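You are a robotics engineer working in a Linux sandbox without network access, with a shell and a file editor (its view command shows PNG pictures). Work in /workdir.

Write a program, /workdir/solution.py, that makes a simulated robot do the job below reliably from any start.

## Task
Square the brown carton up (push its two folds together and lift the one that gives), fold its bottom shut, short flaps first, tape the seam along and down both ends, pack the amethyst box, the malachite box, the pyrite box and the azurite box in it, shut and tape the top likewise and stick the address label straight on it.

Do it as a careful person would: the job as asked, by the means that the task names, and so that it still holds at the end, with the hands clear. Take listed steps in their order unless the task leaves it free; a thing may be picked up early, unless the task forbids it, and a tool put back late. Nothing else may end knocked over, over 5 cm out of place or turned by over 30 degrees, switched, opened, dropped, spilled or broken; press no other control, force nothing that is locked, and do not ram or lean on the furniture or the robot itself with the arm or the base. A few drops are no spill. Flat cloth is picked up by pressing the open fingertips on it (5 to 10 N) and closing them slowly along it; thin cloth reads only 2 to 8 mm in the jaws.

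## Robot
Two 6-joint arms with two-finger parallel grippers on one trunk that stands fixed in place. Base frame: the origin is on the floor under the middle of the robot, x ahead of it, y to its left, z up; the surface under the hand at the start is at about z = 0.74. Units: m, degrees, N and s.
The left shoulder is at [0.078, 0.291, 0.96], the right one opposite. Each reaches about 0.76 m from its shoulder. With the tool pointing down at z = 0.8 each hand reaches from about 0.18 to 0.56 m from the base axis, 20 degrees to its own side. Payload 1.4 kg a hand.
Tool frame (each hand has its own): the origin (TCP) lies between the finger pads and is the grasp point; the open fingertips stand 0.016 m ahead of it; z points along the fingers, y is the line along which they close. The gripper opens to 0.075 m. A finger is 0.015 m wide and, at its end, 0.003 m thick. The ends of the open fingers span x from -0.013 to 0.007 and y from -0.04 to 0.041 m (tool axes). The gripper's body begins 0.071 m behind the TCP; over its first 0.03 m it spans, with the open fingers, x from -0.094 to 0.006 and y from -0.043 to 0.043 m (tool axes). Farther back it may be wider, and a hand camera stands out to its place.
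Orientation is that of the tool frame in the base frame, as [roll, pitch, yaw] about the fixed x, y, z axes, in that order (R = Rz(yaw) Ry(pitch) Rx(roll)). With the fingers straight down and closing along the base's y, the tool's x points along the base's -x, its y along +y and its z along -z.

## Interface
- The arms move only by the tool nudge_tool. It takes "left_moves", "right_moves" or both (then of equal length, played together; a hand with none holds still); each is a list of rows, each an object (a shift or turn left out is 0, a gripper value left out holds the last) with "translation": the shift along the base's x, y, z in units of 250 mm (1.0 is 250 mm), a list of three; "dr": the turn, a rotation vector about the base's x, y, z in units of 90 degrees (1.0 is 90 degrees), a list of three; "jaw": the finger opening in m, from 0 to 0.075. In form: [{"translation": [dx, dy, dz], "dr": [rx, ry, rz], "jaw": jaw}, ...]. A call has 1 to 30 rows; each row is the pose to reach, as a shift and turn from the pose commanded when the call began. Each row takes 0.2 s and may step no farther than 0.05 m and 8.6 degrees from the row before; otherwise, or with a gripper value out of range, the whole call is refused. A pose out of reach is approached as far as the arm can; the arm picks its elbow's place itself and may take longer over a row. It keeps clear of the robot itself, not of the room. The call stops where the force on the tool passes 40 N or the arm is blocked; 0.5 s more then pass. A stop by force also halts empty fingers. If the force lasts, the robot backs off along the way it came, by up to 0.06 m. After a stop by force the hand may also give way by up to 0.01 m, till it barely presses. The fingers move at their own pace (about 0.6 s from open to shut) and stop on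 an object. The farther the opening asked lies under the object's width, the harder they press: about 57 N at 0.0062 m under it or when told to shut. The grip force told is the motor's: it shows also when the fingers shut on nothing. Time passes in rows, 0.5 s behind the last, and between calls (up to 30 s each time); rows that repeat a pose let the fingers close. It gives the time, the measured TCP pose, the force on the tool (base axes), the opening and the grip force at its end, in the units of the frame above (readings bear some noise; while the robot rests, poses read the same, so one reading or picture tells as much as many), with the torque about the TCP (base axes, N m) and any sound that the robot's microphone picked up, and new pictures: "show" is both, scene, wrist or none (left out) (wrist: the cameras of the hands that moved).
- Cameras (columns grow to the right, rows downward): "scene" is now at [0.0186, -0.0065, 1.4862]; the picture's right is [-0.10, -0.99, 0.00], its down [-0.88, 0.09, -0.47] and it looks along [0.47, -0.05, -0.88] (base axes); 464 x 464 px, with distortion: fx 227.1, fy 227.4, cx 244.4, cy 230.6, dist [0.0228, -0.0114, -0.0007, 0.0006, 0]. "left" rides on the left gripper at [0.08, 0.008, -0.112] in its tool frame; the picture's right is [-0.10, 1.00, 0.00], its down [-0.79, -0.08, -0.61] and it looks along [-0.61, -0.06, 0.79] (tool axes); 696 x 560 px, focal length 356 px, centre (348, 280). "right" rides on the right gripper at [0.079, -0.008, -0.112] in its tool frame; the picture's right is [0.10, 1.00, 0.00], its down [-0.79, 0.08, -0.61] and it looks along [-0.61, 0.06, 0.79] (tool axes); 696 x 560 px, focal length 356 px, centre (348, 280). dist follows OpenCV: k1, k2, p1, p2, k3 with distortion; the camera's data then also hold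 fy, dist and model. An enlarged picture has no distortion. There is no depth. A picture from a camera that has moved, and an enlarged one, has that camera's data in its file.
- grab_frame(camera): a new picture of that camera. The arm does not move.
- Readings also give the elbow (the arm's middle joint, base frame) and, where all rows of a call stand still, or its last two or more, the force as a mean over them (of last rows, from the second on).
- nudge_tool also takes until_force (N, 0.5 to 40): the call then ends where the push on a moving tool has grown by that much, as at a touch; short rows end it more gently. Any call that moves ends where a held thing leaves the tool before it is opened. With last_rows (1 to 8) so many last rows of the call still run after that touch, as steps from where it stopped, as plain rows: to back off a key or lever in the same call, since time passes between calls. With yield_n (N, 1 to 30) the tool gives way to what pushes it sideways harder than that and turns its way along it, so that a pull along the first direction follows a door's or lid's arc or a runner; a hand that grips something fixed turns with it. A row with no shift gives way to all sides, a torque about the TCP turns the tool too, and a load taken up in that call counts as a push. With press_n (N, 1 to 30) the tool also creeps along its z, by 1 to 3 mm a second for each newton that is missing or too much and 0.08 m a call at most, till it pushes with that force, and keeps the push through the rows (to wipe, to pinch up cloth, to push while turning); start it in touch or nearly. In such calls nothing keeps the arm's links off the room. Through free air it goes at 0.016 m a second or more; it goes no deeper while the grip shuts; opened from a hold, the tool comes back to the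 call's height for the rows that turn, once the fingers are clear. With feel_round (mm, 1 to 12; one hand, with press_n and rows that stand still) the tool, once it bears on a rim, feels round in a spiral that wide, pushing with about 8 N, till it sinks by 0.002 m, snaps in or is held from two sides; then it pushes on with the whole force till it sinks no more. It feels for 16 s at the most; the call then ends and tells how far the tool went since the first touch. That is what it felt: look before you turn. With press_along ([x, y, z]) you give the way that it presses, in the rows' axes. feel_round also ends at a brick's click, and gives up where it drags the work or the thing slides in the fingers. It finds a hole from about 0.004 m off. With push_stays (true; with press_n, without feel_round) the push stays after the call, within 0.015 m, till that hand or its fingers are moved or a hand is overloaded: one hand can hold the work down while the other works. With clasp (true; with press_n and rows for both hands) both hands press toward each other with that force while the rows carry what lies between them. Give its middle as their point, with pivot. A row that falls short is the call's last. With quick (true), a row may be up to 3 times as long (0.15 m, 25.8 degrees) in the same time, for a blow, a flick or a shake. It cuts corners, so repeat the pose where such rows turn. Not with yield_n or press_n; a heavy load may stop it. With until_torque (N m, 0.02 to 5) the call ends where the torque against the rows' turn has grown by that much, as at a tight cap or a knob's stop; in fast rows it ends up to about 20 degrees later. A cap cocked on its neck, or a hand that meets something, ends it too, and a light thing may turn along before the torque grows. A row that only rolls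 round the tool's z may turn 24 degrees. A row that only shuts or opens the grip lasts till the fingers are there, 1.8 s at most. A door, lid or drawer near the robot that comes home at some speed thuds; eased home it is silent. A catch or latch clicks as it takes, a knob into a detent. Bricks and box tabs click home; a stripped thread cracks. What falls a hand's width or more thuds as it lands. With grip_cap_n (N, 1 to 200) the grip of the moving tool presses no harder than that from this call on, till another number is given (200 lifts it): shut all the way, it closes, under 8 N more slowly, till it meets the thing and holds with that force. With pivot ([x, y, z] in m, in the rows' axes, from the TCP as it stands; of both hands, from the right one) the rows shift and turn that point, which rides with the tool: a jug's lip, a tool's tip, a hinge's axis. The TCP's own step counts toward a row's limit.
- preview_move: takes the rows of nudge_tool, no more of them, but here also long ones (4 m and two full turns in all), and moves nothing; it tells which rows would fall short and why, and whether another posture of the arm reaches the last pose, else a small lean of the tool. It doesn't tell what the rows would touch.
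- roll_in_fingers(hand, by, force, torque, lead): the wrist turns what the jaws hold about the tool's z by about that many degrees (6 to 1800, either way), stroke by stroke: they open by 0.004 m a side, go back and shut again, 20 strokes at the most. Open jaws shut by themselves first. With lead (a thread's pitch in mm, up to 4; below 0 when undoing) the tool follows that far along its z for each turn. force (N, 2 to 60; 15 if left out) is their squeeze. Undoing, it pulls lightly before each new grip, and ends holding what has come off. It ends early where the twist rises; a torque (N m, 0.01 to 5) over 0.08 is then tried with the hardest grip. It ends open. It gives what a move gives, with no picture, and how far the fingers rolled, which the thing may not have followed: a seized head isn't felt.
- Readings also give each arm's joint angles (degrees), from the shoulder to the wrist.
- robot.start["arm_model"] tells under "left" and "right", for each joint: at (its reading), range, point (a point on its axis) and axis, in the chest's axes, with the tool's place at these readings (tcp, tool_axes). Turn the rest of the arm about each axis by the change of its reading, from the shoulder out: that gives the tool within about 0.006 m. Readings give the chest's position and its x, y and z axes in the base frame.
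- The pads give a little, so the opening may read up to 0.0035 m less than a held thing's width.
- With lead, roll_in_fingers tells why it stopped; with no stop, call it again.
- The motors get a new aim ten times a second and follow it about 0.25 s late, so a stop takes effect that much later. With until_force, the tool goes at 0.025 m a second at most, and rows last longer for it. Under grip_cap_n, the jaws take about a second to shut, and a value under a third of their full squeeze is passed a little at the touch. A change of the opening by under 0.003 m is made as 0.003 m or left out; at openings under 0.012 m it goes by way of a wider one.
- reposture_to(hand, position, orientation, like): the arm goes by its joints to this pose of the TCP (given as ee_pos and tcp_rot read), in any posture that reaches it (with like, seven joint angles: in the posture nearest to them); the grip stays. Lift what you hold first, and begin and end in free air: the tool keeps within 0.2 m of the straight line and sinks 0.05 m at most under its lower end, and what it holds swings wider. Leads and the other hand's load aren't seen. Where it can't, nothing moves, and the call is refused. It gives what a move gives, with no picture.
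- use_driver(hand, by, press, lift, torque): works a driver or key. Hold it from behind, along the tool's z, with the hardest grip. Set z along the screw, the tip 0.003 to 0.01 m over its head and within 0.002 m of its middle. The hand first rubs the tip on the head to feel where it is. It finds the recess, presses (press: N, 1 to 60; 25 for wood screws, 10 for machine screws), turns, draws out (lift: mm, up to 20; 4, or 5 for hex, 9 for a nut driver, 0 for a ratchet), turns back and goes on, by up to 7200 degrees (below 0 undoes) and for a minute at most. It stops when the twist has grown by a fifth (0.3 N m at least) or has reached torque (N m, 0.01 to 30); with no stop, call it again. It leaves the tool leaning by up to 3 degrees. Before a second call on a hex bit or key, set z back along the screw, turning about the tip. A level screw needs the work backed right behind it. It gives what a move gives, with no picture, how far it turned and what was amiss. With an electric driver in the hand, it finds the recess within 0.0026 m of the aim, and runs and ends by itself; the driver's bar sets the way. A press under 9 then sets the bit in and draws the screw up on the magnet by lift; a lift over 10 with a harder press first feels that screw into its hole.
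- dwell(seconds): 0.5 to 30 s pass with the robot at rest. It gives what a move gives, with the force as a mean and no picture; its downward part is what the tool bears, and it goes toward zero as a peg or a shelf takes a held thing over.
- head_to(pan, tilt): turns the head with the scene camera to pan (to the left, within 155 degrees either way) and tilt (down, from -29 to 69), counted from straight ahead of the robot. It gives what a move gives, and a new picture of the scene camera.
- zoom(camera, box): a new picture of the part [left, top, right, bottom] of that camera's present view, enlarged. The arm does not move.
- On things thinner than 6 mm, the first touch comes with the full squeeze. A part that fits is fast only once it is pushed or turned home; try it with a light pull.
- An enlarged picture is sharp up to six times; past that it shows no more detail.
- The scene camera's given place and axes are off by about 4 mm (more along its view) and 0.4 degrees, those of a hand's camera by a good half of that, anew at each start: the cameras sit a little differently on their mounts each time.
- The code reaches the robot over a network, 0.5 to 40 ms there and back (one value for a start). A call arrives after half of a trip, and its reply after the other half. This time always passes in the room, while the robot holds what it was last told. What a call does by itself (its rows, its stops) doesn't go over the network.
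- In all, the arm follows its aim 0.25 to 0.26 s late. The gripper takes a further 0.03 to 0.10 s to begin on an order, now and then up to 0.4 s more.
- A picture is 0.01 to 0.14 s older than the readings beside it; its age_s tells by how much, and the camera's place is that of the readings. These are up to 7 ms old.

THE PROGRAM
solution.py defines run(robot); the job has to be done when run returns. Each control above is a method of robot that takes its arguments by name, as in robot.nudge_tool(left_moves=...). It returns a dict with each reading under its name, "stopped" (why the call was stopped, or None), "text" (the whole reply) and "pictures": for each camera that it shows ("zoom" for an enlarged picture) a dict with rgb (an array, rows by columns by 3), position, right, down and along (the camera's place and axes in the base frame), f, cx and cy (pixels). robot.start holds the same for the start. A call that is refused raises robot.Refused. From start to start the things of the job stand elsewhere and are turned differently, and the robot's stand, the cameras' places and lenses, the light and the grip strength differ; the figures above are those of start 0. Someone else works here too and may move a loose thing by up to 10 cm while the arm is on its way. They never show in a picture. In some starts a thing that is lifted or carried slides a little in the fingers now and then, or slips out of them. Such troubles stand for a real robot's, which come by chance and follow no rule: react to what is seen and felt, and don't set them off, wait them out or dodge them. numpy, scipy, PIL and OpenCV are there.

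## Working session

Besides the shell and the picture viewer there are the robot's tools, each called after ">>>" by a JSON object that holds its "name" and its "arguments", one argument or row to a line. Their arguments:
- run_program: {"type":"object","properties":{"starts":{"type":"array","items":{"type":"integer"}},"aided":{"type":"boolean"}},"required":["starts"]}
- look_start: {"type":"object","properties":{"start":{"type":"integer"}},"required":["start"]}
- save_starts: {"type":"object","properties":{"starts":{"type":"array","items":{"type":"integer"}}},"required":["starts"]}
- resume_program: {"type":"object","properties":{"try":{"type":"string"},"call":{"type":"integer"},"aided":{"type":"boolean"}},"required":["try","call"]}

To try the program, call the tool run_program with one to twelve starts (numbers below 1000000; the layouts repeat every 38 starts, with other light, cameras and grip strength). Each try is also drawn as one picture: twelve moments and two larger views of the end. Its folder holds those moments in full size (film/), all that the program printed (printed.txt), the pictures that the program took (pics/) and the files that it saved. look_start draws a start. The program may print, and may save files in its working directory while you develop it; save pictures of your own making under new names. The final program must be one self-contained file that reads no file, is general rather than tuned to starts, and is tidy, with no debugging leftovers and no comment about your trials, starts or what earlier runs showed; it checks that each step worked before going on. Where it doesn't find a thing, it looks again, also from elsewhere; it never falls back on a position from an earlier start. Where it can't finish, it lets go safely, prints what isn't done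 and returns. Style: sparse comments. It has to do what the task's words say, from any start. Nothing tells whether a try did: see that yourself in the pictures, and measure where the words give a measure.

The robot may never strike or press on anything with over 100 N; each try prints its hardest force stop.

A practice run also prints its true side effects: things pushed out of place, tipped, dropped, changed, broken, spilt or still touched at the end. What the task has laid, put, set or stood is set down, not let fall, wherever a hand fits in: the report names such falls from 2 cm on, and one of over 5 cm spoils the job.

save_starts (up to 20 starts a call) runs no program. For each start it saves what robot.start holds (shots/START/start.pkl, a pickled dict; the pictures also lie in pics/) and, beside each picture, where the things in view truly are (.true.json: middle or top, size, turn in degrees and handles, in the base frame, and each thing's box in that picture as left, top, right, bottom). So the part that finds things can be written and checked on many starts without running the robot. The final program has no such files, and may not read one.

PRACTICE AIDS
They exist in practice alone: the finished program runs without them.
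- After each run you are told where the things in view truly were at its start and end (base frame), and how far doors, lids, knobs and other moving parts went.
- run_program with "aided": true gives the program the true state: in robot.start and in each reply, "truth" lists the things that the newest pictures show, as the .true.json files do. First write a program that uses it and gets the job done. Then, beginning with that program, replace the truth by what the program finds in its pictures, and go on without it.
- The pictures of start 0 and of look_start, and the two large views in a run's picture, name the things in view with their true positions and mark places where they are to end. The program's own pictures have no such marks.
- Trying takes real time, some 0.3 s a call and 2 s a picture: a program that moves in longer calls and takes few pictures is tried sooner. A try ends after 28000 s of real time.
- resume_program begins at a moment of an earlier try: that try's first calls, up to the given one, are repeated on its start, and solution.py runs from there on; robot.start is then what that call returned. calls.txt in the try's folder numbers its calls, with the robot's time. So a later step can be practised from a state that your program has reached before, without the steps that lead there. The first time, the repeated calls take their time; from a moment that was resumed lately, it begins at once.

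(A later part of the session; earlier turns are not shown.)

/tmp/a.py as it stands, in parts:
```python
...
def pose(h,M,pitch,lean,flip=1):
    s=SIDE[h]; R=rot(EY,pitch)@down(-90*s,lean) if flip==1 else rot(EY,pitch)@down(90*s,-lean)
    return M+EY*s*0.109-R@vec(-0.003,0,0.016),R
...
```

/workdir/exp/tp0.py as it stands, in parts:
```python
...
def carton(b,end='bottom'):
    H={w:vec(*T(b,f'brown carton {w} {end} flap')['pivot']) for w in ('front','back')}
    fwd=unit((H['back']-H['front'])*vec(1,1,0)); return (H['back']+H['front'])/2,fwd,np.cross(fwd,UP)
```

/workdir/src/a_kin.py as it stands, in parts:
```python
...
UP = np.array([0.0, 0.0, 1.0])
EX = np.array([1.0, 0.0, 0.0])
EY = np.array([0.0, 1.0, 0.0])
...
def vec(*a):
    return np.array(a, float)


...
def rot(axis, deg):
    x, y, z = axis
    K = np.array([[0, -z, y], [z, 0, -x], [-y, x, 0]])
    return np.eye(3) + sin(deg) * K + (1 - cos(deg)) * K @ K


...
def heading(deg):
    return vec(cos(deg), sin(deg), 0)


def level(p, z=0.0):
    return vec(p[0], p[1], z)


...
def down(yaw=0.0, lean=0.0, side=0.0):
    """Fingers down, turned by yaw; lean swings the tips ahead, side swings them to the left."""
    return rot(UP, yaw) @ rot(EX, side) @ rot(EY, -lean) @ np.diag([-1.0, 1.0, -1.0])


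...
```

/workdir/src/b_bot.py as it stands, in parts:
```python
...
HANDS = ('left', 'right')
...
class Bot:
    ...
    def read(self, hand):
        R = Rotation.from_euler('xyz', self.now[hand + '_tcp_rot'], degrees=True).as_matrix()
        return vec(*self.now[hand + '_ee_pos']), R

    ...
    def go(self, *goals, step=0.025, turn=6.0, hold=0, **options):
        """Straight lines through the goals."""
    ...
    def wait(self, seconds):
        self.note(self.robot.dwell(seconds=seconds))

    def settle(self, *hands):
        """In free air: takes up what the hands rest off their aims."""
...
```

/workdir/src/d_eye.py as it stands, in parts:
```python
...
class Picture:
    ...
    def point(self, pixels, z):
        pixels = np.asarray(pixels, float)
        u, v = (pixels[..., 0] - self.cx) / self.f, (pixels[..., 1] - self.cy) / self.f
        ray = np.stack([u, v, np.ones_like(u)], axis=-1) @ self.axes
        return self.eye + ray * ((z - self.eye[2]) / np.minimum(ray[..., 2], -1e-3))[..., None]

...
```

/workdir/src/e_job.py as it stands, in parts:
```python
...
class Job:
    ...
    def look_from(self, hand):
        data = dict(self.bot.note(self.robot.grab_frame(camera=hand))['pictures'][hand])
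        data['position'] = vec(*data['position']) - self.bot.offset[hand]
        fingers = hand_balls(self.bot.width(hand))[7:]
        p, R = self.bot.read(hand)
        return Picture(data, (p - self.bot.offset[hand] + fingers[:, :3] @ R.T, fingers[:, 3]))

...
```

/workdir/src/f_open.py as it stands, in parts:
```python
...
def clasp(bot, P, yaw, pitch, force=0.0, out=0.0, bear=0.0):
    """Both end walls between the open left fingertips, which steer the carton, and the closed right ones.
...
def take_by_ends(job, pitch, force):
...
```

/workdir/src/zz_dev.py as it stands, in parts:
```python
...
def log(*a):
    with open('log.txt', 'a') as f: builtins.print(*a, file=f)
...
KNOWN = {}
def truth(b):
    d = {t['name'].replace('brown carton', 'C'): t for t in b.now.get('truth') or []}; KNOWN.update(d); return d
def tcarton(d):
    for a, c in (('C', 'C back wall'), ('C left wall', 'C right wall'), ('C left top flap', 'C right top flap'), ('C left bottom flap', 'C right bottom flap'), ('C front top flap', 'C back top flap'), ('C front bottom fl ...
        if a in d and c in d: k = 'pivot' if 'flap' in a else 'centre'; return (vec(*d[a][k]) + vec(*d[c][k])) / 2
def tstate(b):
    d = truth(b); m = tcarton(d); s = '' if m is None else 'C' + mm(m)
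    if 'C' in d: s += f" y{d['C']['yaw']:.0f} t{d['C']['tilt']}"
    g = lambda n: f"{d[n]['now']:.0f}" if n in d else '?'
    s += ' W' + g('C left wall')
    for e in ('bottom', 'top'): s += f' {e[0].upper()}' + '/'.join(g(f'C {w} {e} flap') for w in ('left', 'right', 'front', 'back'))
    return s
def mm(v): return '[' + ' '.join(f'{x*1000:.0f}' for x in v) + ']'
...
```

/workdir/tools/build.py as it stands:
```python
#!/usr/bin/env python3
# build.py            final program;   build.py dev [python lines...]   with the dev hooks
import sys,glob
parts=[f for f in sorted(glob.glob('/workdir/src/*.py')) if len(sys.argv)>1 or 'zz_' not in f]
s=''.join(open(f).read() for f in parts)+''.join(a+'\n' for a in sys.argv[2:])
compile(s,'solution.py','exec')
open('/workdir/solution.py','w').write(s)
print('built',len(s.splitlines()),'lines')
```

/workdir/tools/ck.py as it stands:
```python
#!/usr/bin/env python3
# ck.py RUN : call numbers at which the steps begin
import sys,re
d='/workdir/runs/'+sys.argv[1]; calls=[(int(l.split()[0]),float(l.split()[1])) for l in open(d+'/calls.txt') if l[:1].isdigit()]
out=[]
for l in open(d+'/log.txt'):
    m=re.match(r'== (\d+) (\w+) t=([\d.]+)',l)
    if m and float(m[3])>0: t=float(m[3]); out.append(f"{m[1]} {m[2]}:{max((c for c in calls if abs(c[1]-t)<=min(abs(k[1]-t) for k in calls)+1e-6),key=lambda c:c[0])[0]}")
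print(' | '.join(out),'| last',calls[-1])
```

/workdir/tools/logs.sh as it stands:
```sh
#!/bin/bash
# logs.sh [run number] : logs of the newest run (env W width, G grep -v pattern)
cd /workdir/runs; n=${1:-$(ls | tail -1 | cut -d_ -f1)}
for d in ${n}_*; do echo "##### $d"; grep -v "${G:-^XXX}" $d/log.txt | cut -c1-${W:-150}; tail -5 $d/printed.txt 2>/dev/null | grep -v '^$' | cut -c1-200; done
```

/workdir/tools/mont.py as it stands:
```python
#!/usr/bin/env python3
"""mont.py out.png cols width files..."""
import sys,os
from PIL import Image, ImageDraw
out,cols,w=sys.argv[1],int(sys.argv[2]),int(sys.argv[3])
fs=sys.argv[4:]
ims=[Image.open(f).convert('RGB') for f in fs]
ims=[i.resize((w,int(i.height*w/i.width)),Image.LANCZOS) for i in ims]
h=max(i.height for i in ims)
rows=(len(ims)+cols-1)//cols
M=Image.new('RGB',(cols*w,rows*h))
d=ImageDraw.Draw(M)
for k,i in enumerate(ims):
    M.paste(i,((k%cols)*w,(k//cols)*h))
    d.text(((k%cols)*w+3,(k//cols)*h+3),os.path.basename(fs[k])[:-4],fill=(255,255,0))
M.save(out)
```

>>> {"name": "run_program", "arguments": {
  "starts": [4,0,7],
  "aided": true
}}

```text
start 4: the program ran to its end; ended at 84 s after 44 calls; force stops 0; side effects: none; picture: runs/055_start4/film.png
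truly, at the start (base frame, m): brown carton middle [0.43, -0.035, 0.742], turned -90.0 degrees; amethyst box middle [0.335, 0.172, 0.757], turned -85.0 degrees; brown carton inside top [0.387, -0.035, 0.813], turned -90.0 degrees; malachite box middle [0.328, 0.37, 0.757], turned -53.0 degrees; pyrite box middle [0.577, 0.111, 0.757], turned 16.0 degrees; azurite box middle [0.462, 0.319, 0.757], turned -9.0 degrees; address label middle [0.56, 0.22, 0.815], turned -90.0 degrees; brown carton left bottom flap middle [0.35, 0.0, 0.748], turned to 0.0 degrees (shut 90.0, open 0.0); brown carton front bottom flap middle [0.346, -0.035, 0.742], turned to 0.0 degrees (shut 90.0, open 0.0); brown carton left wall middle [0.429, 0.0, 0.748], turned to 2.0 degrees (shut 90.0, open 0.0); brown carton back bottom flap middle [0.346, -0.175, 0.751], turned to 0.0 degrees (shut 90.0, open 0.0); brown carton back wall middle [0.43, -0.175, 0.751], turned to 178.0 degrees (shut 90.0, open 0.0); brown carton left top flap middle [0.509, 0.0, 0.748], turned to 0.0 degrees (shut 90.0, open 0.0); brown carton front top flap middle [0.513, -0.035, 0.742], turned to 0.0 degrees (shut 90.0, open 0.0); label feeder middle [0.586, 0.22, 0.777], turned -90.0 degrees; brown carton back top flap middle [0.513, -0.175, 0.751], turned to 0.0 degrees (shut 90.0, open 0.0)
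truly, at the end (base frame, m): brown carton middle [0.392, -0.064, 0.742], turned -90.0 degrees; amethyst box middle [0.335, 0.172, 0.757], turned -85.0 degrees; brown carton inside top [0.35, -0.065, 0.813], turned -90.0 degrees; malachite box middle [0.328, 0.37, 0.757], turned -53.0 degrees; pyrite box middle [0.577, 0.111, 0.757], turned 16.0 degrees; azurite box middle [0.462, 0.319, 0.757], turned -9.0 degrees; address label middle [0.56, 0.22, 0.815], turned -90.0 degrees; brown carton right wall middle [0.393, -0.202, 0.805], turned to 63.3 degrees (shut 90.0, open 0.0); brown carton back wall middle [0.392, -0.127, 0.871], turned to 116.7 degrees (shut 90.0, open 0.0); brown carton right bottom flap middle [0.313, -0.203, 0.805], turned to 0.0 degrees (shut 90.0, open 0.0); brown carton left wall middle [0.392, 0.011, 0.807], turned to 63.3 degrees (shut 90.0, open 0.0); brown carton back bottom flap middle [0.309, -0.127, 0.871], turned to 0.0 degrees (shut 90.0, open 0.0); brown carton left bottom flap middle [0.312, 0.011, 0.807], turned to -0.0 degrees (shut 90.0, open 0.0); brown carton right top flap middle [0.473, -0.202, 0.805], turned to 0.0 degrees (shut 90.0, open 0.0); brown carton left top flap middle [0.471, 0.012, 0.807], turned to -0.0 degrees (shut 90.0, open 0.0); brown carton back top flap middle [0.476, -0.126, 0.871], turned to 0.0 degrees (shut 90.0, open 0.0)
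truly, parts that move: brown carton left bottom flap turns from 90 (shut) to 0 (open) degrees: 0 at the start, 0 to 0 on the way, -0 at the end; brown carton front bottom flap turns from 90 (shut) to 0 (open) degrees: 0 at the start, 0 to 0 on the way, 0 at the end; brown carton left wall turns from 90 (shut) to 0 (open) degrees: 2 at the start, 2 to 135 on the way, 63.3 at the end; brown carton back bottom flap turns from 90 (shut) to 0 (open) degrees: 0 at the start, 0 to 0 on the way, 0 at the end; brown carton back wall turns from 90 (shut) to 0 (open) degrees: 178 at the start, 45 to 178 on the way, 116.7 at the end; brown carton left top flap turns from 90 (shut) to 0 (open) degrees: 0 at the start, 0 to 0 on the way, -0 at the end; brown carton front top flap turns from 90 (shut) to 0 (open) degrees: 0 at the start, 0 to 0.3 on the way, 0.3 at the end; brown carton back top flap turns from 90 (shut) to 0 (open) degrees: 0 at the start, 0 to 0 on the way, 0 at the end

start 0: the program ran to its end; ended at 83 s after 45 calls; force stops 0; side effects: none; picture: runs/055_start0/film.png
truly, at the start (base frame, m): brown carton middle [0.355, -0.125, 0.742], turned -83.0 degrees; amethyst box middle [0.255, 0.045, 0.757], turned -91.0 degrees; brown carton inside top [0.313, -0.13, 0.813], turned -83.0 degrees; malachite box middle [0.302, 0.14, 0.757], turned 43.0 degrees; pyrite box middle [0.398, 0.086, 0.757], turned -17.0 degrees; azurite box middle [0.509, 0.182, 0.757], turned -46.0 degrees; address label middle [0.527, -0.007, 0.815], turned -74.0 degrees; brown carton left bottom flap middle [0.271, -0.1, 0.748], turned to 0.0 degrees (shut 90.0, open 0.0); brown carton left wall middle [0.351, -0.09, 0.748], turned to 2.0 degrees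 (shut 90.0, open 0.0); brown carton front bottom flap middle [0.272, -0.135, 0.742], turned to 0.0 degrees (shut 90.0, open 0.0); brown carton left top flap middle [0.43, -0.079, 0.748], turned to 0.0 degrees (shut 90.0, open 0.0); brown carton front top flap middle [0.438, -0.114, 0.742], turned to 0.0 degrees (shut 90.0, open 0.0); brown carton back bottom flap middle [0.29, -0.274, 0.751], turned to 0.0 degrees (shut 90.0, open 0.0); brown carton back wall middle [0.373, -0.263, 0.751], turned to 178.0 degrees (shut 90.0, open 0.0); brown carton back top flap middle [0.457, -0.252, 0.751], turned to 0.0 degrees (shut 90.0, open 0.0); label feeder middle [0.552, 0.0, 0.777], turned -74.0 degrees
truly, at the end (base frame, m): brown carton middle [0.341, -0.098, 0.742], turned -87.0 degrees; amethyst box middle [0.255, 0.045, 0.757], turned -91.0 degrees; brown carton inside top [0.299, -0.1, 0.813], turned -87.0 degrees; malachite box middle [0.302, 0.14, 0.757], turned 43.0 degrees; pyrite box middle [0.398, 0.086, 0.757], turned -17.0 degrees; azurite box middle [0.509, 0.182, 0.757], turned -46.0 degrees; address label middle [0.527, -0.007, 0.815], turned -74.0 degrees; brown carton right wall middle [0.35, -0.236, 0.805], turned to 63.2 degrees (shut 90.0, open 0.0); brown carton left wall middle [0.337, -0.023, 0.807], turned to 63.2 degrees (shut 90.0, open 0.0); brown carton right bottom flap middle [0.27, -0.24, 0.805], turned to -0.0 degrees (shut 90.0, open 0.0); brown carton left bottom flap middle [0.257, -0.027, 0.807], turned to -0.0 degrees (shut 90.0, open 0.0); brown carton left top flap middle [0.417, -0.018, 0.807], turned to 1.2 degrees (shut 90.0, open 0.0); brown carton back wall middle [0.345, -0.16, 0.871], turned to 116.8 degrees (shut 90.0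, open 0.0); brown carton back bottom flap middle [0.262, -0.165, 0.871], turned to 0.0 degrees (shut 90.0, open 0.0); brown carton right top flap middle [0.43, -0.231, 0.805], turned to -0.0 degrees (shut 90.0, open 0.0); brown carton back top flap middle [0.429, -0.155, 0.871], turned to 0.0 degrees (shut 90.0, open 0.0)
truly, parts that move: brown carton left bottom flap turns from 90 (shut) to 0 (open) degrees: 0 at the start, 0 to 0 on the way, -0 at the end; brown carton left wall turns from 90 (shut) to 0 (open) degrees: 2 at the start, 2 to 135 on the way, 63.2 at the end; brown carton front bottom flap turns from 90 (shut) to 0 (open) degrees: 0 at the start, 0 to 0 on the way, 0 at the end; brown carton left top flap turns from 90 (shut) to 0 (open) degrees: 0 at the start, 0 to 1.2 on the way, 1.2 at the end; brown carton front top flap turns from 90 (shut) to 0 (open) degrees: 0 at the start, 0 to 0 on the way, 0 at the end; brown carton back bottom flap turns from 90 (shut) to 0 (open) degrees: 0 at the start, 0 to 0 on the way, 0 at the end; brown carton back wall turns from 90 (shut) to 0 (open) degrees: 178 at the start, 45 to 178 on the way, 116.8 at the end; brown carton back top flap turns from 90 (shut) to 0 (open) degrees: 0 at the start, 0 to 0 on the way, 0 at the end

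start 7: the program ran to its end; ended at 54 s after 51 calls; force stops 0; side effects: none; picture: runs/055_start7/film.png
truly, at the start (base frame, m): amethyst box middle [0.317, 0.057, 0.757], turned 73.0 degrees; brown carton inside top [0.517, -0.192, 0.813], turned 103.0 degrees; malachite box middle [0.416, 0.266, 0.757], turned 102.0 degrees; pyrite box middle [0.625, -0.034, 0.757], turned -27.0 degrees; azurite box middle [0.45, 0.116, 0.757], turned 156.0 degrees; address label middle [0.581, 0.079, 0.815], turned -86.0 degrees; brown carton back top flap middle [0.362, -0.085, 0.751], turned to 0.0 degrees (shut 90.0, open 0.0); brown carton back wall middle [0.444, -0.066, 0.751], turned to 178.0 degrees (shut 90.0, open 0.0); brown carton front top flap middle [0.394, -0.221, 0.742], turned to 0.0 degrees (shut 90.0, open 0.0); brown carton right wall middle [0.435, -0.031, 0.744], turned to 2.0 degrees (shut 90.0, open 0.0); brown carton left top flap middle [0.406, -0.254, 0.748], turned to 0.0 degrees (shut 90.0, open 0.0); brown carton left wall middle [0.484, -0.236, 0.748], turned to 2.0 degrees (shut 90.0, open 0.0); brown carton back bottom flap middle [0.525, -0.046, 0.751], turned to 0.0 degrees (shut 90.0, open 0.0); brown carton right bottom flap middle [0.513, -0.013, 0.744], turned to -0.0 degrees (shut 90.0, open 0.0); brown carton front bottom flap middle [0.558, -0.182, 0.742], turned to 0.0 degrees (shut 90.0, open 0.0); brown carton left bottom flap middle [0.562, -0.217, 0.748], turned to 0.0 degrees (shut 90.0, open 0.0)
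truly, at the end (base frame, m): brown carton middle [0.423, -0.094, 0.742], turned 88.0 degrees; amethyst box middle [0.287, 0.17, 0.757], turned 129.0 degrees; brown carton inside top [0.465, -0.096, 0.814], turned 88.0 degrees; malachite box middle [0.416, 0.266, 0.757], turned 102.0 degrees; pyrite box middle [0.625, -0.034, 0.757], turned -27.0 degrees; azurite box middle [0.444, 0.174, 0.757], turned 178.0 degrees; address label middle [0.581, 0.079, 0.815], turned -86.0 degrees; brown carton left top flap middle [0.342, -0.126, 0.748], turned to 0.1 degrees (shut 90.0, open 0.0); brown carton left wall middle [0.422, -0.129, 0.748], turned to 2.0 degrees (shut 90.0, open 0.0); brown carton back wall middle [0.429, 0.046, 0.751], turned to 178.0 degrees (shut 90.0, open 0.0); brown carton back top flap middle [0.345, 0.049, 0.751], turned to 0.0 degrees (shut 90.0, open 0.0); brown carton front top flap middle [0.34, -0.09, 0.742], turned to 0.0 degrees (shut 90.0, open 0.0); brown carton right wall middle [0.431, 0.081, 0.744], turned to 2.0 degrees (shut 90.0, open 0.0); brown carton left bottom flap middle [0.502, -0.132, 0.748], turned to 0.0 degrees (shut 90.0, open 0.0); brown carton back bottom flap middle [0.513, 0.042, 0.75], turned to 0.1 degrees (shut 90.0, open 0.0); brown carton right bottom flap middle [0.51, 0.078, 0.744], turned to 0.0 degrees (shut 90.0, open 0.0)
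truly, parts that move: brown carton back top flap turns from 90 (shut) to 0 (open) degrees: 0 at the start, 0 to 0 on the way, 0 at the end; brown carton back wall turns from 90 (shut) to 0 (open) degrees: 178 at the start, 178 to 178 on the way, 178 at the end; brown carton front top flap turns from 90 (shut) to 0 (open) degrees: 0 at the start, 0 to 0 on the way, 0 at the end; brown carton right wall turns from 90 (shut) to 0 (open) degrees: 2 at the start, 2 to 2 on the way, 2 at the end; brown carton left top flap turns from 90 (shut) to 0 (open) degrees: 0 at the start, 0 to 0.1 on the way, 0.1 at the end; brown carton left wall turns from 90 (shut) to 0 (open) degrees: 2 at the start, 2 to 2 on the way, 2 at the end; brown carton back bottom flap turns from 90 (shut) to 0 (open) degrees: 0 at the start, 0 to 0.1 on the way, 0.1 at the end; brown carton right bottom flap turns from 90 (shut) to 0 (open) degrees: -0 at the start, -0 to -0 on the way, 0 at the end
```

```bash
cd /workdir; W=170 tools/logs.sh
```

```text
##### 055_start0
== 0 survey t=0.0
  cam [-5 -1] flat [373 -191] 7 False spot [340 -130] edge 0.23 gun [534 -538] 5
== 1 square_up t=4.4
  58 see see_carton<square_up<DO [360 -141] y2 s-5 sc0.52 err[1 1] C[354 -143 814] y-88 t0 W? B?/0/0/0 T?/0/?/?
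== 2 stand_up t=57.6
  64 see see_carton<hover<take_by_ends<tip_ov [360 -142] y2 s-2 sc0.54 err[1 -0] C[354 -143 814] y-88 t0 W92 B-0/0/?/0 T1/0/?/0
  78 see see_carton<stand_up<DO None sc0.12 err C[343 -130 806] y-87 t0 W63 B-0/-0/?/0 T1/-0/?/0
  78 see see_carton<see_carton<stand_up<DO None sc0.13 err C[343 -129 806] y-87 t0 W63 B-0/-0/?/0 T1/-0/?/0
  TROUBLE the carton is not as expected
FAILED Trouble('the carton is not as expected')
C[343 -129 806] y-87 t0 W63 B-0/-0/?/0 T1/-0/?/0
##### 055_start4
== 0 survey t=0.0
  cam [3 -4] flat [424 -103] 1 False spot [370 -70] edge 0.29 gun [458 -404] 11
== 1 square_up t=5.7
  58 see see_carton<square_up<DO [409 -126] y0 s-3 sc0.56 err[-2 -3] C[414 -126 814] y-90 t0 W? B?/0/0/0 T?/0/?/?
== 2 stand_up t=57.8
  64 see see_carton<hover<take_by_ends<tip_ov [409 -123] y1 s0 sc0.57 err[-2 -0] C[414 -126 814] y-90 t0 W92 B-0/0/?/0 T-0/0/?/?
  79 see see_carton<stand_up<DO None sc0.14 err C[392 -96 806] y-90 t0 W63 B-0/0/?/0 T-0/0/?/0
  79 see see_carton<see_carton<stand_up<DO None sc0.16 err C[392 -96 806] y-90 t0 W63 B-0/0/?/0 T-0/0/?/0
  TROUBLE the carton is not as expected
FAILED Trouble('the carton is not as expected')
C[392 -96 806] y-90 t0 W63 B-0/0/?/0 T-0/0/?/0
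##### 055_start7
== 0 survey t=0.0
  cam [1 5] flat [460 -143] 13 True spot [350 -140] edge 0.28 gun [479 -500] 35
== 1 square_up t=4.5
  TROUBLE a finger slipped off its fold
  TROUBLE a finger slipped off its fold
  TROUBLE a finger slipped off its fold
  TROUBLE a finger slipped off its fold
FAILED Trouble('a finger slipped off its fold')
C[426 -24 746] y88 t0 W2 B0/0/?/0 T0/?/0/0
```

```bash
cd /workdir; tail -9 runs/055_start4/moves.txt | cut -c1-170; echo; tail -9 runs/055_start0/moves.txt | cut -c1-170; echo; head -24 runs/055_start7/moves.txt | cut -c1-150
```

```text
63 travel<travel<hover<take_by_en l[416 15 852] e[2 1 3] w75 r[410 -264 851] e[-0 -1 -1] w0 C[414 -126 814] y-90 t0 W92 B-0/0/?/0 T-0/0/?/0 
64 settle<hover<take_by_ends<tip_ l[413 15 847] e[-0 1 -2] w75 C[414 -126 814] y-90 t0 W92 B-0/0/?/0 T-0/0/?/? 
66 take_by_ends<tip_over<stand_up l[410 12 806] e[-3 0 -3] w75 r[413 -256 814] e[2 -0 2] w0 C[414 -126 814] y-90 t0 W92 B-0/0/?/0 T-0/0/?/? 
66 settle<take_by_ends<tip_over<s l[412 12 808] e[-1 -1 -1] w75 C[414 -126 814] y-90 t0 W92 B-0/0/?/0 T-0/0/?/? 
68 take_by_ends<tip_over<stand_up l[411 -12 813] e[5 13 -9] w75 r[407 -232 812] e[3 -13 -7] w0 C[414 -126 814] y-90 t0 W91 B-0/0/0/0 T-0/0/?/? 
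74 tip_over<stand_up<DO l[365 31 899] e[-1 -2 1] w75 r[370 -169 904] e[2 -1 1] w0 C[392 -80 812] y-90 t0 W79 B-0/0/?/0 T-0/0/?/0 
76 tip_over<stand_up<DO l[367 31 863] e[0 -2 1] w75 r[371 -163 883] e[3 4 17] w0 C[392 -86 811] y-90 t0 W74 B-0/0/?/0 T-0/0/?/0 
78 let_go<tip_over<stand_up<DO l[366 68 856] e[-1 -3 3] w75 r[368 -205 860] e[-2 2 2] w0 C[392 -107 799] y-90 t0 W52 B-0/0/?/0 T-0/0/?/0 
79 let_go<tip_over<stand_up<DO l[364 88 892] e[-2 -2 -1] w75 r[368 -226 895] e[-2 1 -2] w0 C[392 -96 806] y-90 t0 W63 B-0/0/?/0 T-0/0/?/0 

63 travel<travel<hover<take_by_en l[364 1 848] e[4 1 -1] w75 r[365 -278 855] e[-0 -1 3] w0 C[354 -143 814] y-88 t0 W92 B-0/0/?/0 T1/0/?/0 
64 settle<hover<take_by_ends<tip_ l[359 0 847] e[-0 1 -2] w75 r[367 -278 852] e[1 0 -0] w0 C[354 -143 814] y-88 t0 W92 B-0/0/?/0 T1/0/?/0 
65 take_by_ends<tip_over<stand_up l[357 -6 808] e[-2 1 -1] w75 r[369 -272 814] e[3 1 1] w0 C[354 -143 814] y-88 t0 W92 B-0/0/0/0 T1/0/?/? 
66 settle<take_by_ends<tip_over<s r[366 -273 812] e[0 1 -1] w0 C[354 -143 814] y-88 t0 W92 B-0/0/0/0 T1/0/?/? 
68 take_by_ends<tip_over<stand_up l[356 -36 815] e[1 8 -10] w75 r[362 -248 811] e[4 -9 -8] w0 C[354 -142 814] y-89 t0 W90 B-0/0/0/0 T1/0/?/? 
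74 tip_over<stand_up<DO l[336 -28 899] e[-1 -3 0] w75 r[337 -228 900] e[-0 -0 -3] w0 C[342 -123 812] y-86 t0 W78 B-0/0/?/0 T1/0/?/0 
76 tip_over<stand_up<DO l[338 -27 863] e[1 -2 2] w75 r[338 -226 869] e[1 2 4] w0 C[344 -140 800] y-87 t0 W54 B-0/0/?/0 T1/0/?/0 
77 let_go<tip_over<stand_up<DO l[335 8 850] e[-2 -3 -3] w75 r[339 -264 855] e[-1 3 -2] w0 C[344 -149 796] y-87 t2 W46 B-0/-0/?/0 T1/-0/?/0 
78 let_go<tip_over<stand_up<DO l[334 29 888] e[-2 -1 -5] w75 r[338 -286 892] e[-2 1 -5] w0 C[343 -130 806] y-87 t0 W63 B-0/-0/?/0 T1/-0/?/0 

3 travel<survey<DO l[145 488 931] e[2 2 -0] w75 r[145 -487 933] e[2 -1 2] w75  W? B?/?/?/? T0/?/0/? 
10 travel<travel<push_open<square r[463 -336 791] e[-1 2 2] w0 l[383 -2 811] e[-2 1 1] w70 C[460 -134 746] W2 B0/-0/?/0 T0/?/0/0 
11 settle<push_open<square_up<DO r[464 -338 788] e[-0 0 -2] w0 C[460 -134 746] W2 B0/-0/?/0 T0/?/0/0 
12 push_open<square_up<DO r[464 -339 755] e[2 -2 0] w0 l[382 -3 768] e[-0 -2 1] w70 C[460 -134 746] W2 B0/-0/?/0 T0/?/0/0 
13 push_open<square_up<DO r[465 -339 742] e[3 -3 14] w0 l[384 -2 759] e[1 -1 19] w70 C[460 -134 746] W2 B0/-0/?/0 T0/?/0/0 
14 push_open<square_up<DO r[465 -339 743] e[4 -2 4] w0 l[380 2 761] e[-2 4 -6] w70 C[460 -134 746] W2 B0/-0/?/0 T0/?/0/0 
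15 push_open<square_up<DO r[465 -337 743] e[5 -3 4] w0 l[383 -3 767] e[-1 2 -3] w70 C[460 -134 746] W2 B0/-0/?/0 T0/?/0/0 
16 push_open<square_up<DO r[465 -337 743] e[5 -6 4] w0 l[385 -6 770] e[1 2 -1] w70 C[460 -134 746] W2 B0/-0/?/0 T0/?/0/0 
16 push_open<square_up<DO r[465 -336 743] e[6 -7 4] w0 l[385 -8 770] e[1 2 1] w70 C[460 -134 746] W2 B0/-0/?/0 T0/?/0/0 
19 push_open<square_up<DO r[423 -279 746] e[3 -6 -2] w0 l[409 -91 818] e[-3 2 -6] w70 C[454 -96 746] W2 B0/-0/0/0 T0/?/0/0 
20 push_open<square_up<DO r[407 -253 761] e[2 -5 -2] w0 l[416 -123 865] e[1 4 -7] w70 C[453 -94 746] W2 B0/-0/0/0 T0/?/0/0 
22 travel<travel<push_open<square r[463 -337 790] e[1 -1 -0] w0 l[386 -5 807] e[3 -3 -3] w70 C[453 -94 746] W2 B0/-0/?/0 T0/?/0/0 
23 settle<push_open<square_up<DO l[383 0 810] e[0 1 0] w70 C[453 -94 746] W2 B0/-0/?/0 T0/?/0/0 
24 push_open<square_up<DO r[434 -303 752] e[2 -2 -2] w0 l[393 43 770] e[-0 1 3] w70 C[453 -94 746] y97 t0 W2 B0/-0/?/0 T0/?/0/0 
25 push_open<square_up<DO r[437 -303 742] e[4 -3 14] w0 l[392 43 758] e[-1 2 19] w70 C[453 -94 746] y97 t0 W2 B0/-0/?/0 T0/?/0/0 
26 push_open<square_up<DO r[436 -304 743] e[6 -3 4] w0 l[388 47 768] e[-5 6 -2] w70 C[453 -94 746] y97 t0 W2 B0/-0/?/0 T0/?/0/0 
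27 push_open<square_up<DO r[436 -303 744] e[6 -6 4] w0 l[390 45 769] e[-4 7 -2] w70 C[453 -94 746] y97 t0 W2 B0/-0/?/0 T0/?/0/0 
28 push_open<square_up<DO r[436 -303 744] e[7 -8 4] w0 l[392 41 772] e[-2 6 1] w70 C[453 -94 746] y97 t0 W2 B0/-0/?/0 T0/?/0/0 
28 push_open<square_up<DO r[436 -303 743] e[7 -10 4] w0 l[392 39 772] e[-2 6 3] w70 C[453 -94 746] y97 t0 W2 B0/-0/?/0 T0/?/0/0 
31 push_open<square_up<DO r[399 -249 747] e[4 -8 -3] w0 l[407 -38 810] e[-5 6 -3] w70 C[442 -66 746] y92 t1 W2 B0/-0/?/0 T0/?/0/0 
32 push_open<square_up<DO r[386 -222 762] e[3 -3 -2] w0 l[408 -69 852] e[-3 6 -2] w70 C[442 -63 746] y92 t0 W2 B0/?/-0/0 T0/?/-0/0 
34 travel<travel<push_open<square r[432 -298 788] e[-1 2 -2] w0 l[392 43 815] e[-2 1 5] w70 C[442 -63 746] y92 t0 W2 B0/0/?/0 T0/?/-0/0 
35 settle<push_open<square_up<DO l[392 42 809] e[-1 0 -1] w70 r[434 -300 790] e[2 0 1] w0 C[442 -63 746] y92 t0 W2 B0/0/?/0 T0/?/?/0 
36 push_open<square_up<DO r[406 -268 754] e[1 -5 -0] w0 l[394 82 766] e[2 1 -1] w70 C[442 -63 746] y92 t0 W2 B0/0/?/0 T0/?/-0/0 
```

View /workdir/runs/055_start4/film.png

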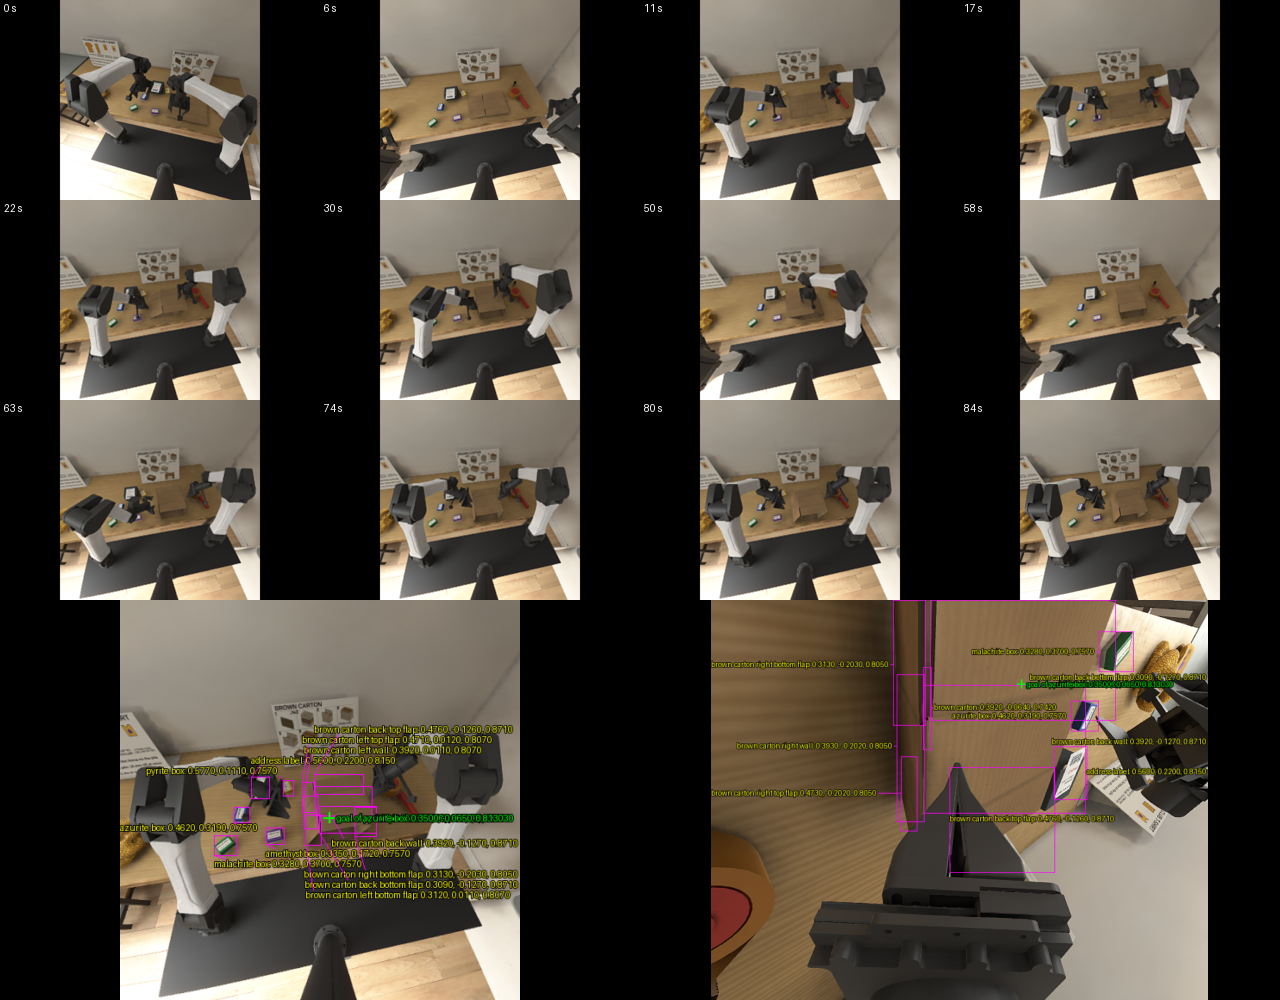

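```bash
cd /workdir; python3 tools/ck.py 055_start4; cat > /tmp/x.py <<'E'
def stand_up(job):
    bot=job.bot
    take_by_ends(job,-48,0); P=job.carton.middle; yaw=job.carton.yaw
    def st(tag): log(tag,*[f"{h[0]}{mm(bot.point(h))} e{mm(bot.read(h)[0]-bot.aim[h][0])} F{np.round(bot.now[h+'_force'],0)}" for h in HANDS],tstate(bot)[:34])
    for f in (4.5,7,10):
        bot.go(clasp(bot,P,yaw,-48,f),step=0.008,hold=2); st(f)
        for z in (0.012,0.024):
            bot.go(clasp(bot,P+UP*z,yaw,-48,f,bear=0.35),step=0.008,hold=2); st(f'  {z}')
        job.look_from('left'); job.look_from('right')
        bot.go(clasp(bot,P,yaw,-48,f),clasp(bot,P,yaw,-48,0),clasp(bot,P,yaw,-48,0,out=0.01),step=0.008); st('  off')
STEPS=(survey,square_up,stand_up)
E
python3 tools/build.py dev "$(cat /tmp/x.py)"
```

```text
1 square_up:3 | 2 stand_up:31 | last (44, 84.2)
built 1304 lines
```

>>> {"name": "resume_program", "arguments": {
  "try": "055_start4",
  "call": 31,
  "aided": true
}}

```text
start 4: the program ran to its end; ended at 90 s after 24 calls; force stops 0; side effects: none; picture: runs/056_start4/film.png
truly, at the start (base frame, m): brown carton middle [0.43, -0.035, 0.742], turned -90.0 degrees; amethyst box middle [0.335, 0.172, 0.757], turned -85.0 degrees; brown carton inside top [0.387, -0.035, 0.813], turned -90.0 degrees; malachite box middle [0.328, 0.37, 0.757], turned -53.0 degrees; pyrite box middle [0.577, 0.111, 0.757], turned 16.0 degrees; azurite box middle [0.462, 0.319, 0.757], turned -9.0 degrees; address label middle [0.56, 0.22, 0.815], turned -90.0 degrees; brown carton left bottom flap middle [0.35, 0.0, 0.748], turned to 0.0 degrees (shut 90.0, open 0.0); brown carton front bottom flap middle [0.346, -0.035, 0.742], turned to 0.0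 degrees (shut 90.0, open 0.0); brown carton left wall middle [0.429, 0.0, 0.748], turned to 2.0 degrees (shut 90.0, open 0.0); brown carton back bottom flap middle [0.346, -0.175, 0.751], turned to 0.0 degrees (shut 90.0, open 0.0); brown carton back wall middle [0.43, -0.175, 0.751], turned to 178.0 degrees (shut 90.0, open 0.0); brown carton left top flap middle [0.509, 0.0, 0.748], turned to 0.0 degrees (shut 90.0, open 0.0); brown carton front top flap middle [0.513, -0.035, 0.742], turned to 0.0 degrees (shut 90.0, open 0.0); label feeder middle [0.586, 0.22, 0.777], turned -90.0 degrees; brown carton back top flap middle [0.513, -0.175, 0.751], turned to 0.0 degrees (shut 90.0, open 0.0)
truly, at the end (base frame, m): brown carton middle [0.418, -0.124, 0.742], turned -88.0 degrees; malachite box middle [0.328, 0.37, 0.757], turned -53.0 degrees; pyrite box middle [0.577, 0.111, 0.757], turned 16.0 degrees; address label middle [0.56, 0.22, 0.815], turned -90.0 degrees; brown carton right wall middle [0.422, -0.233, 0.814], turned to 88.1 degrees (shut 90.0, open 0.0); brown carton left wall middle [0.415, -0.019, 0.814], turned to 88.1 degrees (shut 90.0, open 0.0); brown carton right bottom flap middle [0.342, -0.236, 0.813], turned to 0.0 degrees (shut 90.0, open 0.0); brown carton left bottom flap middle [0.335, -0.022, 0.814], turned to -0.0 degrees (shut 90.0, open 0.0); brown carton left top flap middle [0.495, -0.017, 0.814], turned to -0.0 degrees (shut 90.0, open 0.0); brown carton right top flap middle [0.501, -0.23, 0.813], turned to 0.0 degrees (shut 90.0, open 0.0); brown carton back wall middle [0.418, -0.128, 0.885], turned to 91.9 degrees (shut 90.0, open 0.0); brown carton back bottom flap middle [0.334, -0.131, 0.885], turned to 0.0 degrees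 (shut 90.0, open 0.0); brown carton front bottom flap middle [0.334, -0.127, 0.742], turned to 0.0 degrees (shut 90.0, open 0.0); red tape gun middle [0.464, -0.406, 0.769], turned 10.0 degrees; brown carton back top flap middle [0.502, -0.126, 0.885], turned to 0.0 degrees (shut 90.0, open 0.0); brown carton front top flap middle [0.502, -0.121, 0.742], turned to 0.3 degrees (shut 90.0, open 0.0)
truly, parts that move: brown carton left bottom flap turns from 90 (shut) to 0 (open) degrees: 0 at the start, 0 to 0 on the way, -0 at the end; brown carton front bottom flap turns from 90 (shut) to 0 (open) degrees: 0 at the start, 0 to 0 on the way, 0 at the end; brown carton left wall turns from 90 (shut) to 0 (open) degrees: 2 at the start, 2 to 135 on the way, 88.1 at the end; brown carton back bottom flap turns from 90 (shut) to 0 (open) degrees: 0 at the start, 0 to 0 on the way, 0 at the end; brown carton back wall turns from 90 (shut) to 0 (open) degrees: 178 at the start, 45 to 178 on the way, 91.9 at the end; brown carton left top flap turns from 90 (shut) to 0 (open) degrees: 0 at the start, 0 to 0 on the way, -0 at the end; brown carton front top flap turns from 90 (shut) to 0 (open) degrees: 0 at the start, 0 to 0.3 on the way, 0.3 at the end; brown carton back top flap turns from 90 (shut) to 0 (open) degrees: 0 at the start, 0 to 0 on the way, 0 at the end
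```

```bash
cd /workdir; W=170 tools/logs.sh
```

```text
##### 056_start4
resumed /workdir/runs/055_start4/ck_02.pkl
== 2 stand_up t=57.8
  63 see see_carton<hover<take_by_ends<stand_ [410 -123] y1 s0 sc0.56 err[-1 -0] C[414 -126 814] y-90 t0 W92 B-0/0/?/0 T-0/0/?/?
4.5 l[411 -13 812] e[4 13 -10] F[ 0.  4. -0.] r[409 -233 811] e[4 -13 -7] F[ 1. -4. -0.] C[415 -126 814] y-90 t0 W90 B-0/0/
  0.012 l[412 -13 823] e[4 13 -14] F[0. 4. 1.] r[409 -233 821] e[3 -13 -10] F[ 1. -4. -2.] C[414 -126 818] y-90 t3 W88 B-0/0/
  0.024 l[414 -14 837] e[6 12 -12] F[ 1.  3. -1.] r[410 -233 834] e[4 -14 -10] F[ 0. -4. -1.] C[414 -127 825] y-89 t6 W84 B-0/0/
  off l[412 0 807] e[-2 -2 -3] F[ 2. -1. -2.] r[411 -245 812] e[-0 0 0] F[-3.  2.  0.] C[414 -126 814] y-89 t0 W88 B-0/0/
7 l[409 -13 812] e[6 22 -17] F[-1.  7. -0.] r[409 -231 815] e[8 -21 -8] F[ 2. -8.  0.] C[414 -126 814] y-89 t0 W89 B-0/0/
  0.012 l[412 -13 823] e[8 23 -21] F[ 0.  6. -2.] r[408 -230 825] e[6 -20 -10] F[ 0. -7.  0.] C[415 -126 818] y-89 t3 W87 B-0/0/
  0.024 l[413 -14 837] e[9 22 -19] F[ 0.  6. -1.] r[409 -231 837] e[7 -20 -11] F[ 0. -6. -0.] C[415 -126 824] y-89 t6 W83 B-0/0/
  off l[412 -1 806] e[-2 -3 -3] F[ 1. -1.  1.] r[410 -244 813] e[-1 1 0] F[-2.  1.  0.] C[415 -126 814] y-89 t0 W89 B-0/0/
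10 l[408 -14 815] e[11 32 -23] F[ 0. 11. -0.] r[409 -231 817] e[12 -29 -10] F[ 1. -9.  2.] C[416 -126 814] y-88 t0 W89 B-0/0/
  0.012 l[411 -13 823] e[13 33 -30] F[ 0.  9. -1.] r[409 -229 826] e[12 -29 -15] F[-0. -9. -2.] C[417 -125 818] y-89 t2 W86 B-0/0/
  0.024 l[411 -15 836] e[14 32 -29] F[-1.  9. -2.] r[411 -230 839] e[13 -29 -13] F[ 1. -9.  0.] C[418 -126 824] y-88 t6 W82 B-0/0/
  off l[413 1 808] e[-0 -1 -1] F[ 1. -2. -3.] r[411 -245 813] e[-1 0 1] F[-2. -0.  1.] C[418 -126 814] y-88 t0 W88 B-0/0/
end 90.2 C[418 -126 814] y-88 t0 W88 B-0/0/0/0 T-0/0/?/?
```

```bash
cd /workdir; ls runs/056_start4/pics | grep png; tools/mont.py /tmp/m.png 2 696 $(ls runs/056_start4/pics/*{left,right}.png | sort | tail -2)
```

```text
040_zoom.png
044_zoom.png
052_left.png
053_right.png
059_left.png
060_right.png
067_left.png
068_right.png
```

View /tmp/m.png

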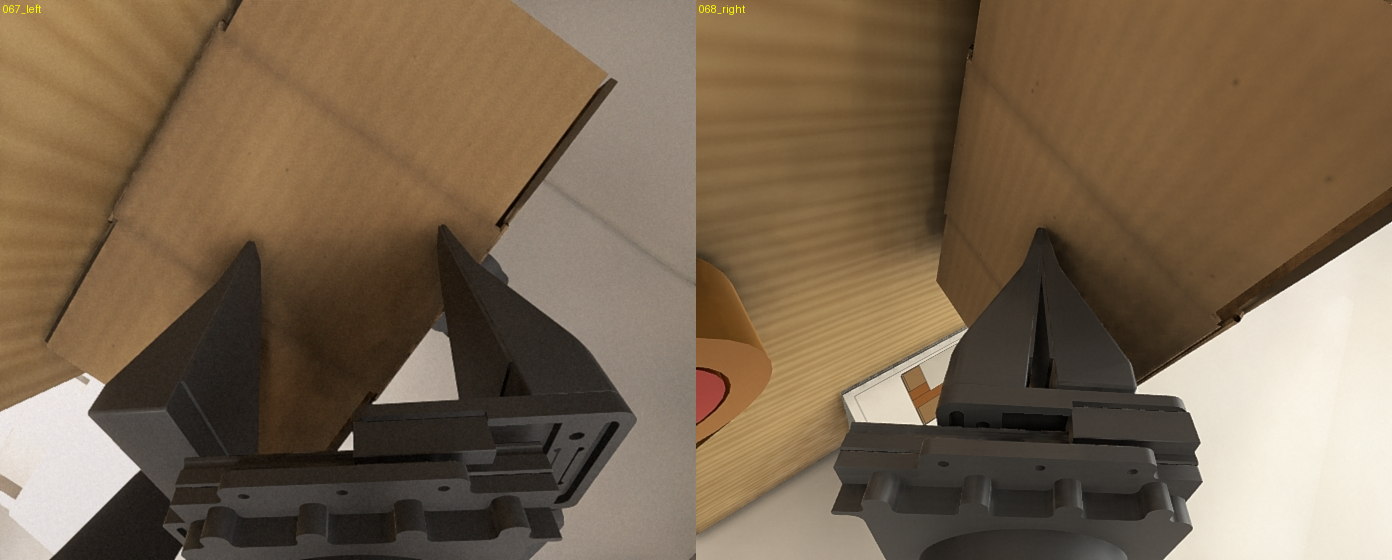

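```bash
cd /workdir; cat > /tmp/x.py <<'E'
def stand_up(job):
    bot=job.bot
    take_by_ends(job,-48,0); yaw=job.carton.yaw
    def st(tag): log(tag,*[f"{h[0]}{mm(bot.point(h))} e{mm(bot.read(h)[0]-bot.aim[h][0])}" for h in HANDS],tstate(bot)[:30])
    V={'closed-45':(rot(EY,-45)@down(0,0,-35),0,vec(-0.003,-0.003,0.015),-0.033),
       'closed-45mid':(rot(EY,-45)@down(0,0,-35),0,vec(-0.003,-0.003,0.015),0),
       'closed-5':(rot(EY,-5)@down(0,0,-35),0,vec(-0.003,-0.003,0.015),0),
       'closed-back':(rot(EY,-5)@down(-90,58),0,vec(-0.012,0,0.016),0),
       'open75':(rot(EY,-30)@down(-90,72),0.075,vec(-0.012,0,0.016),0),
       'open58':(rot(EY,-48)@down(-90,58),0.075,vec(-0.012,0,0.016),0)}
    for name,(R,jaw,at,dx) in V.items():
        P=level(tcarton(truth(bot))-KNOWN['cam'],0.8135)+EX*dx
        def g(z,f,out=0):
            d=clasp(bot,P+UP*z,yaw,-48,f,out,0.35*(z>0)); r=heading(yaw-90)
            d['left']=bot.pose('left',P+UP*z-r*(0.109+out),rot(UP,yaw)@R,jaw,at,r*f+UP*0.35*(z>0)); return d
        bot.go(g(0.01,0,0.04)); bot.go(g(0,0,0.012)); bot.settle(*HANDS)
        bot.go(g(0,0),g(0,5),step=0.008); st(name)
        bot.go(g(0.03,5),step=0.015); st('   up'); bot.wait(3); st('   3 s')
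        bot.go(g(0,5),g(0,0),g(0,0,0.03),step=0.012)
STEPS=(survey,square_up,stand_up)
E
python3 tools/build.py dev "$(cat /tmp/x.py)"
```

```text
built 1313 lines
```

>>> {"name": "resume_program", "arguments": {
  "try": "055_start4",
  "call": 31,
  "aided": true
}}

```text
start 4: the program ran to its end; ended at 139 s after 43 calls; force stops 0; side effects: none; picture: runs/057_start4/film.png
truly, at the start (base frame, m): brown carton middle [0.43, -0.035, 0.742], turned -90.0 degrees; amethyst box middle [0.335, 0.172, 0.757], turned -85.0 degrees; brown carton inside top [0.387, -0.035, 0.813], turned -90.0 degrees; malachite box middle [0.328, 0.37, 0.757], turned -53.0 degrees; pyrite box middle [0.577, 0.111, 0.757], turned 16.0 degrees; azurite box middle [0.462, 0.319, 0.757], turned -9.0 degrees; address label middle [0.56, 0.22, 0.815], turned -90.0 degrees; brown carton left bottom flap middle [0.35, 0.0, 0.748], turned to 0.0 degrees (shut 90.0, open 0.0); brown carton front bottom flap middle [0.346, -0.035, 0.742], turned to 0.0 degrees (shut 90.0, open 0.0); brown carton left wall middle [0.429, 0.0, 0.748], turned to 2.0 degrees (shut 90.0, open 0.0); brown carton back bottom flap middle [0.346, -0.175, 0.751], turned to 0.0 degrees (shut 90.0, open 0.0); brown carton back wall middle [0.43, -0.175, 0.751], turned to 178.0 degrees (shut 90.0, open 0.0); brown carton left top flap middle [0.509, 0.0, 0.748], turned to 0.0 degrees (shut 90.0, open 0.0); brown carton front top flap middle [0.513, -0.035, 0.742], turned to 0.0 degrees (shut 90.0, open 0.0); label feeder middle [0.586, 0.22, 0.777], turned -90.0 degrees; brown carton back top flap middle [0.513, -0.175, 0.751], turned to 0.0 degrees (shut 90.0, open 0.0)
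truly, at the end (base frame, m): brown carton middle [0.421, -0.116, 0.742], turned -87.0 degrees; amethyst box middle [0.335, 0.172, 0.757], turned -85.0 degrees; malachite box middle [0.328, 0.37, 0.757], turned -53.0 degrees; pyrite box middle [0.577, 0.111, 0.757], turned 16.0 degrees; azurite box middle [0.462, 0.319, 0.757], turned -9.0 degrees; address label middle [0.56, 0.22, 0.815], turned -90.0 degrees; brown carton right wall middle [0.426, -0.227, 0.814], turned to 87.0 degrees (shut 90.0, open 0.0); brown carton left wall middle [0.416, -0.013, 0.814], turned to 87.0 degrees (shut 90.0, open 0.0); brown carton right bottom flap middle [0.346, -0.23, 0.813], turned to -0.0 degrees (shut 90.0, open 0.0); brown carton left top flap middle [0.496, -0.01, 0.814], turned to 0.0 degrees (shut 90.0, open 0.0); brown carton left bottom flap middle [0.336, -0.017, 0.814], turned to 0.0 degrees (shut 90.0, open 0.0); brown carton right top flap middle [0.506, -0.223, 0.813], turned to -0.0 degrees (shut 90.0, open 0.0); brown carton back wall middle [0.421, -0.123, 0.885], turned to 93.0 degrees (shut 90.0, open 0.0); red tape gun middle [0.464, -0.406, 0.769], turned 10.0 degrees; brown carton back bottom flap middle [0.338, -0.127, 0.885], turned to 0.0 degrees (shut 90.0, open 0.0); brown carton back top flap middle [0.505, -0.12, 0.885], turned to 0.0 degrees (shut 90.0, open 0.0)
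truly, parts that move: brown carton left bottom flap turns from 90 (shut) to 0 (open) degrees: 0 at the start, 0 to 0 on the way, 0 at the end; brown carton front bottom flap turns from 90 (shut) to 0 (open) degrees: 0 at the start, 0 to 0.1 on the way, 0.1 at the end; brown carton left wall turns from 90 (shut) to 0 (open) degrees: 2 at the start, 2 to 92 on the way, 87 at the end; brown carton back bottom flap turns from 90 (shut) to 0 (open) degrees: 0 at the start, 0 to 0 on the way, 0 at the end; brown carton back wall turns from 90 (shut) to 0 (open) degrees: 178 at the start, 88 to 178 on the way, 93 at the end; brown carton left top flap turns from 90 (shut) to 0 (open) degrees: 0 at the start, 0 to 0 on the way, 0 at the end; brown carton front top flap turns from 90 (shut) to 0 (open) degrees: 0 at the start, 0 to 0 on the way, 0 at the end; brown carton back top flap turns from 90 (shut) to 0 (open) degrees: 0 at the start, 0 to 0 on the way, 0 at the end
```

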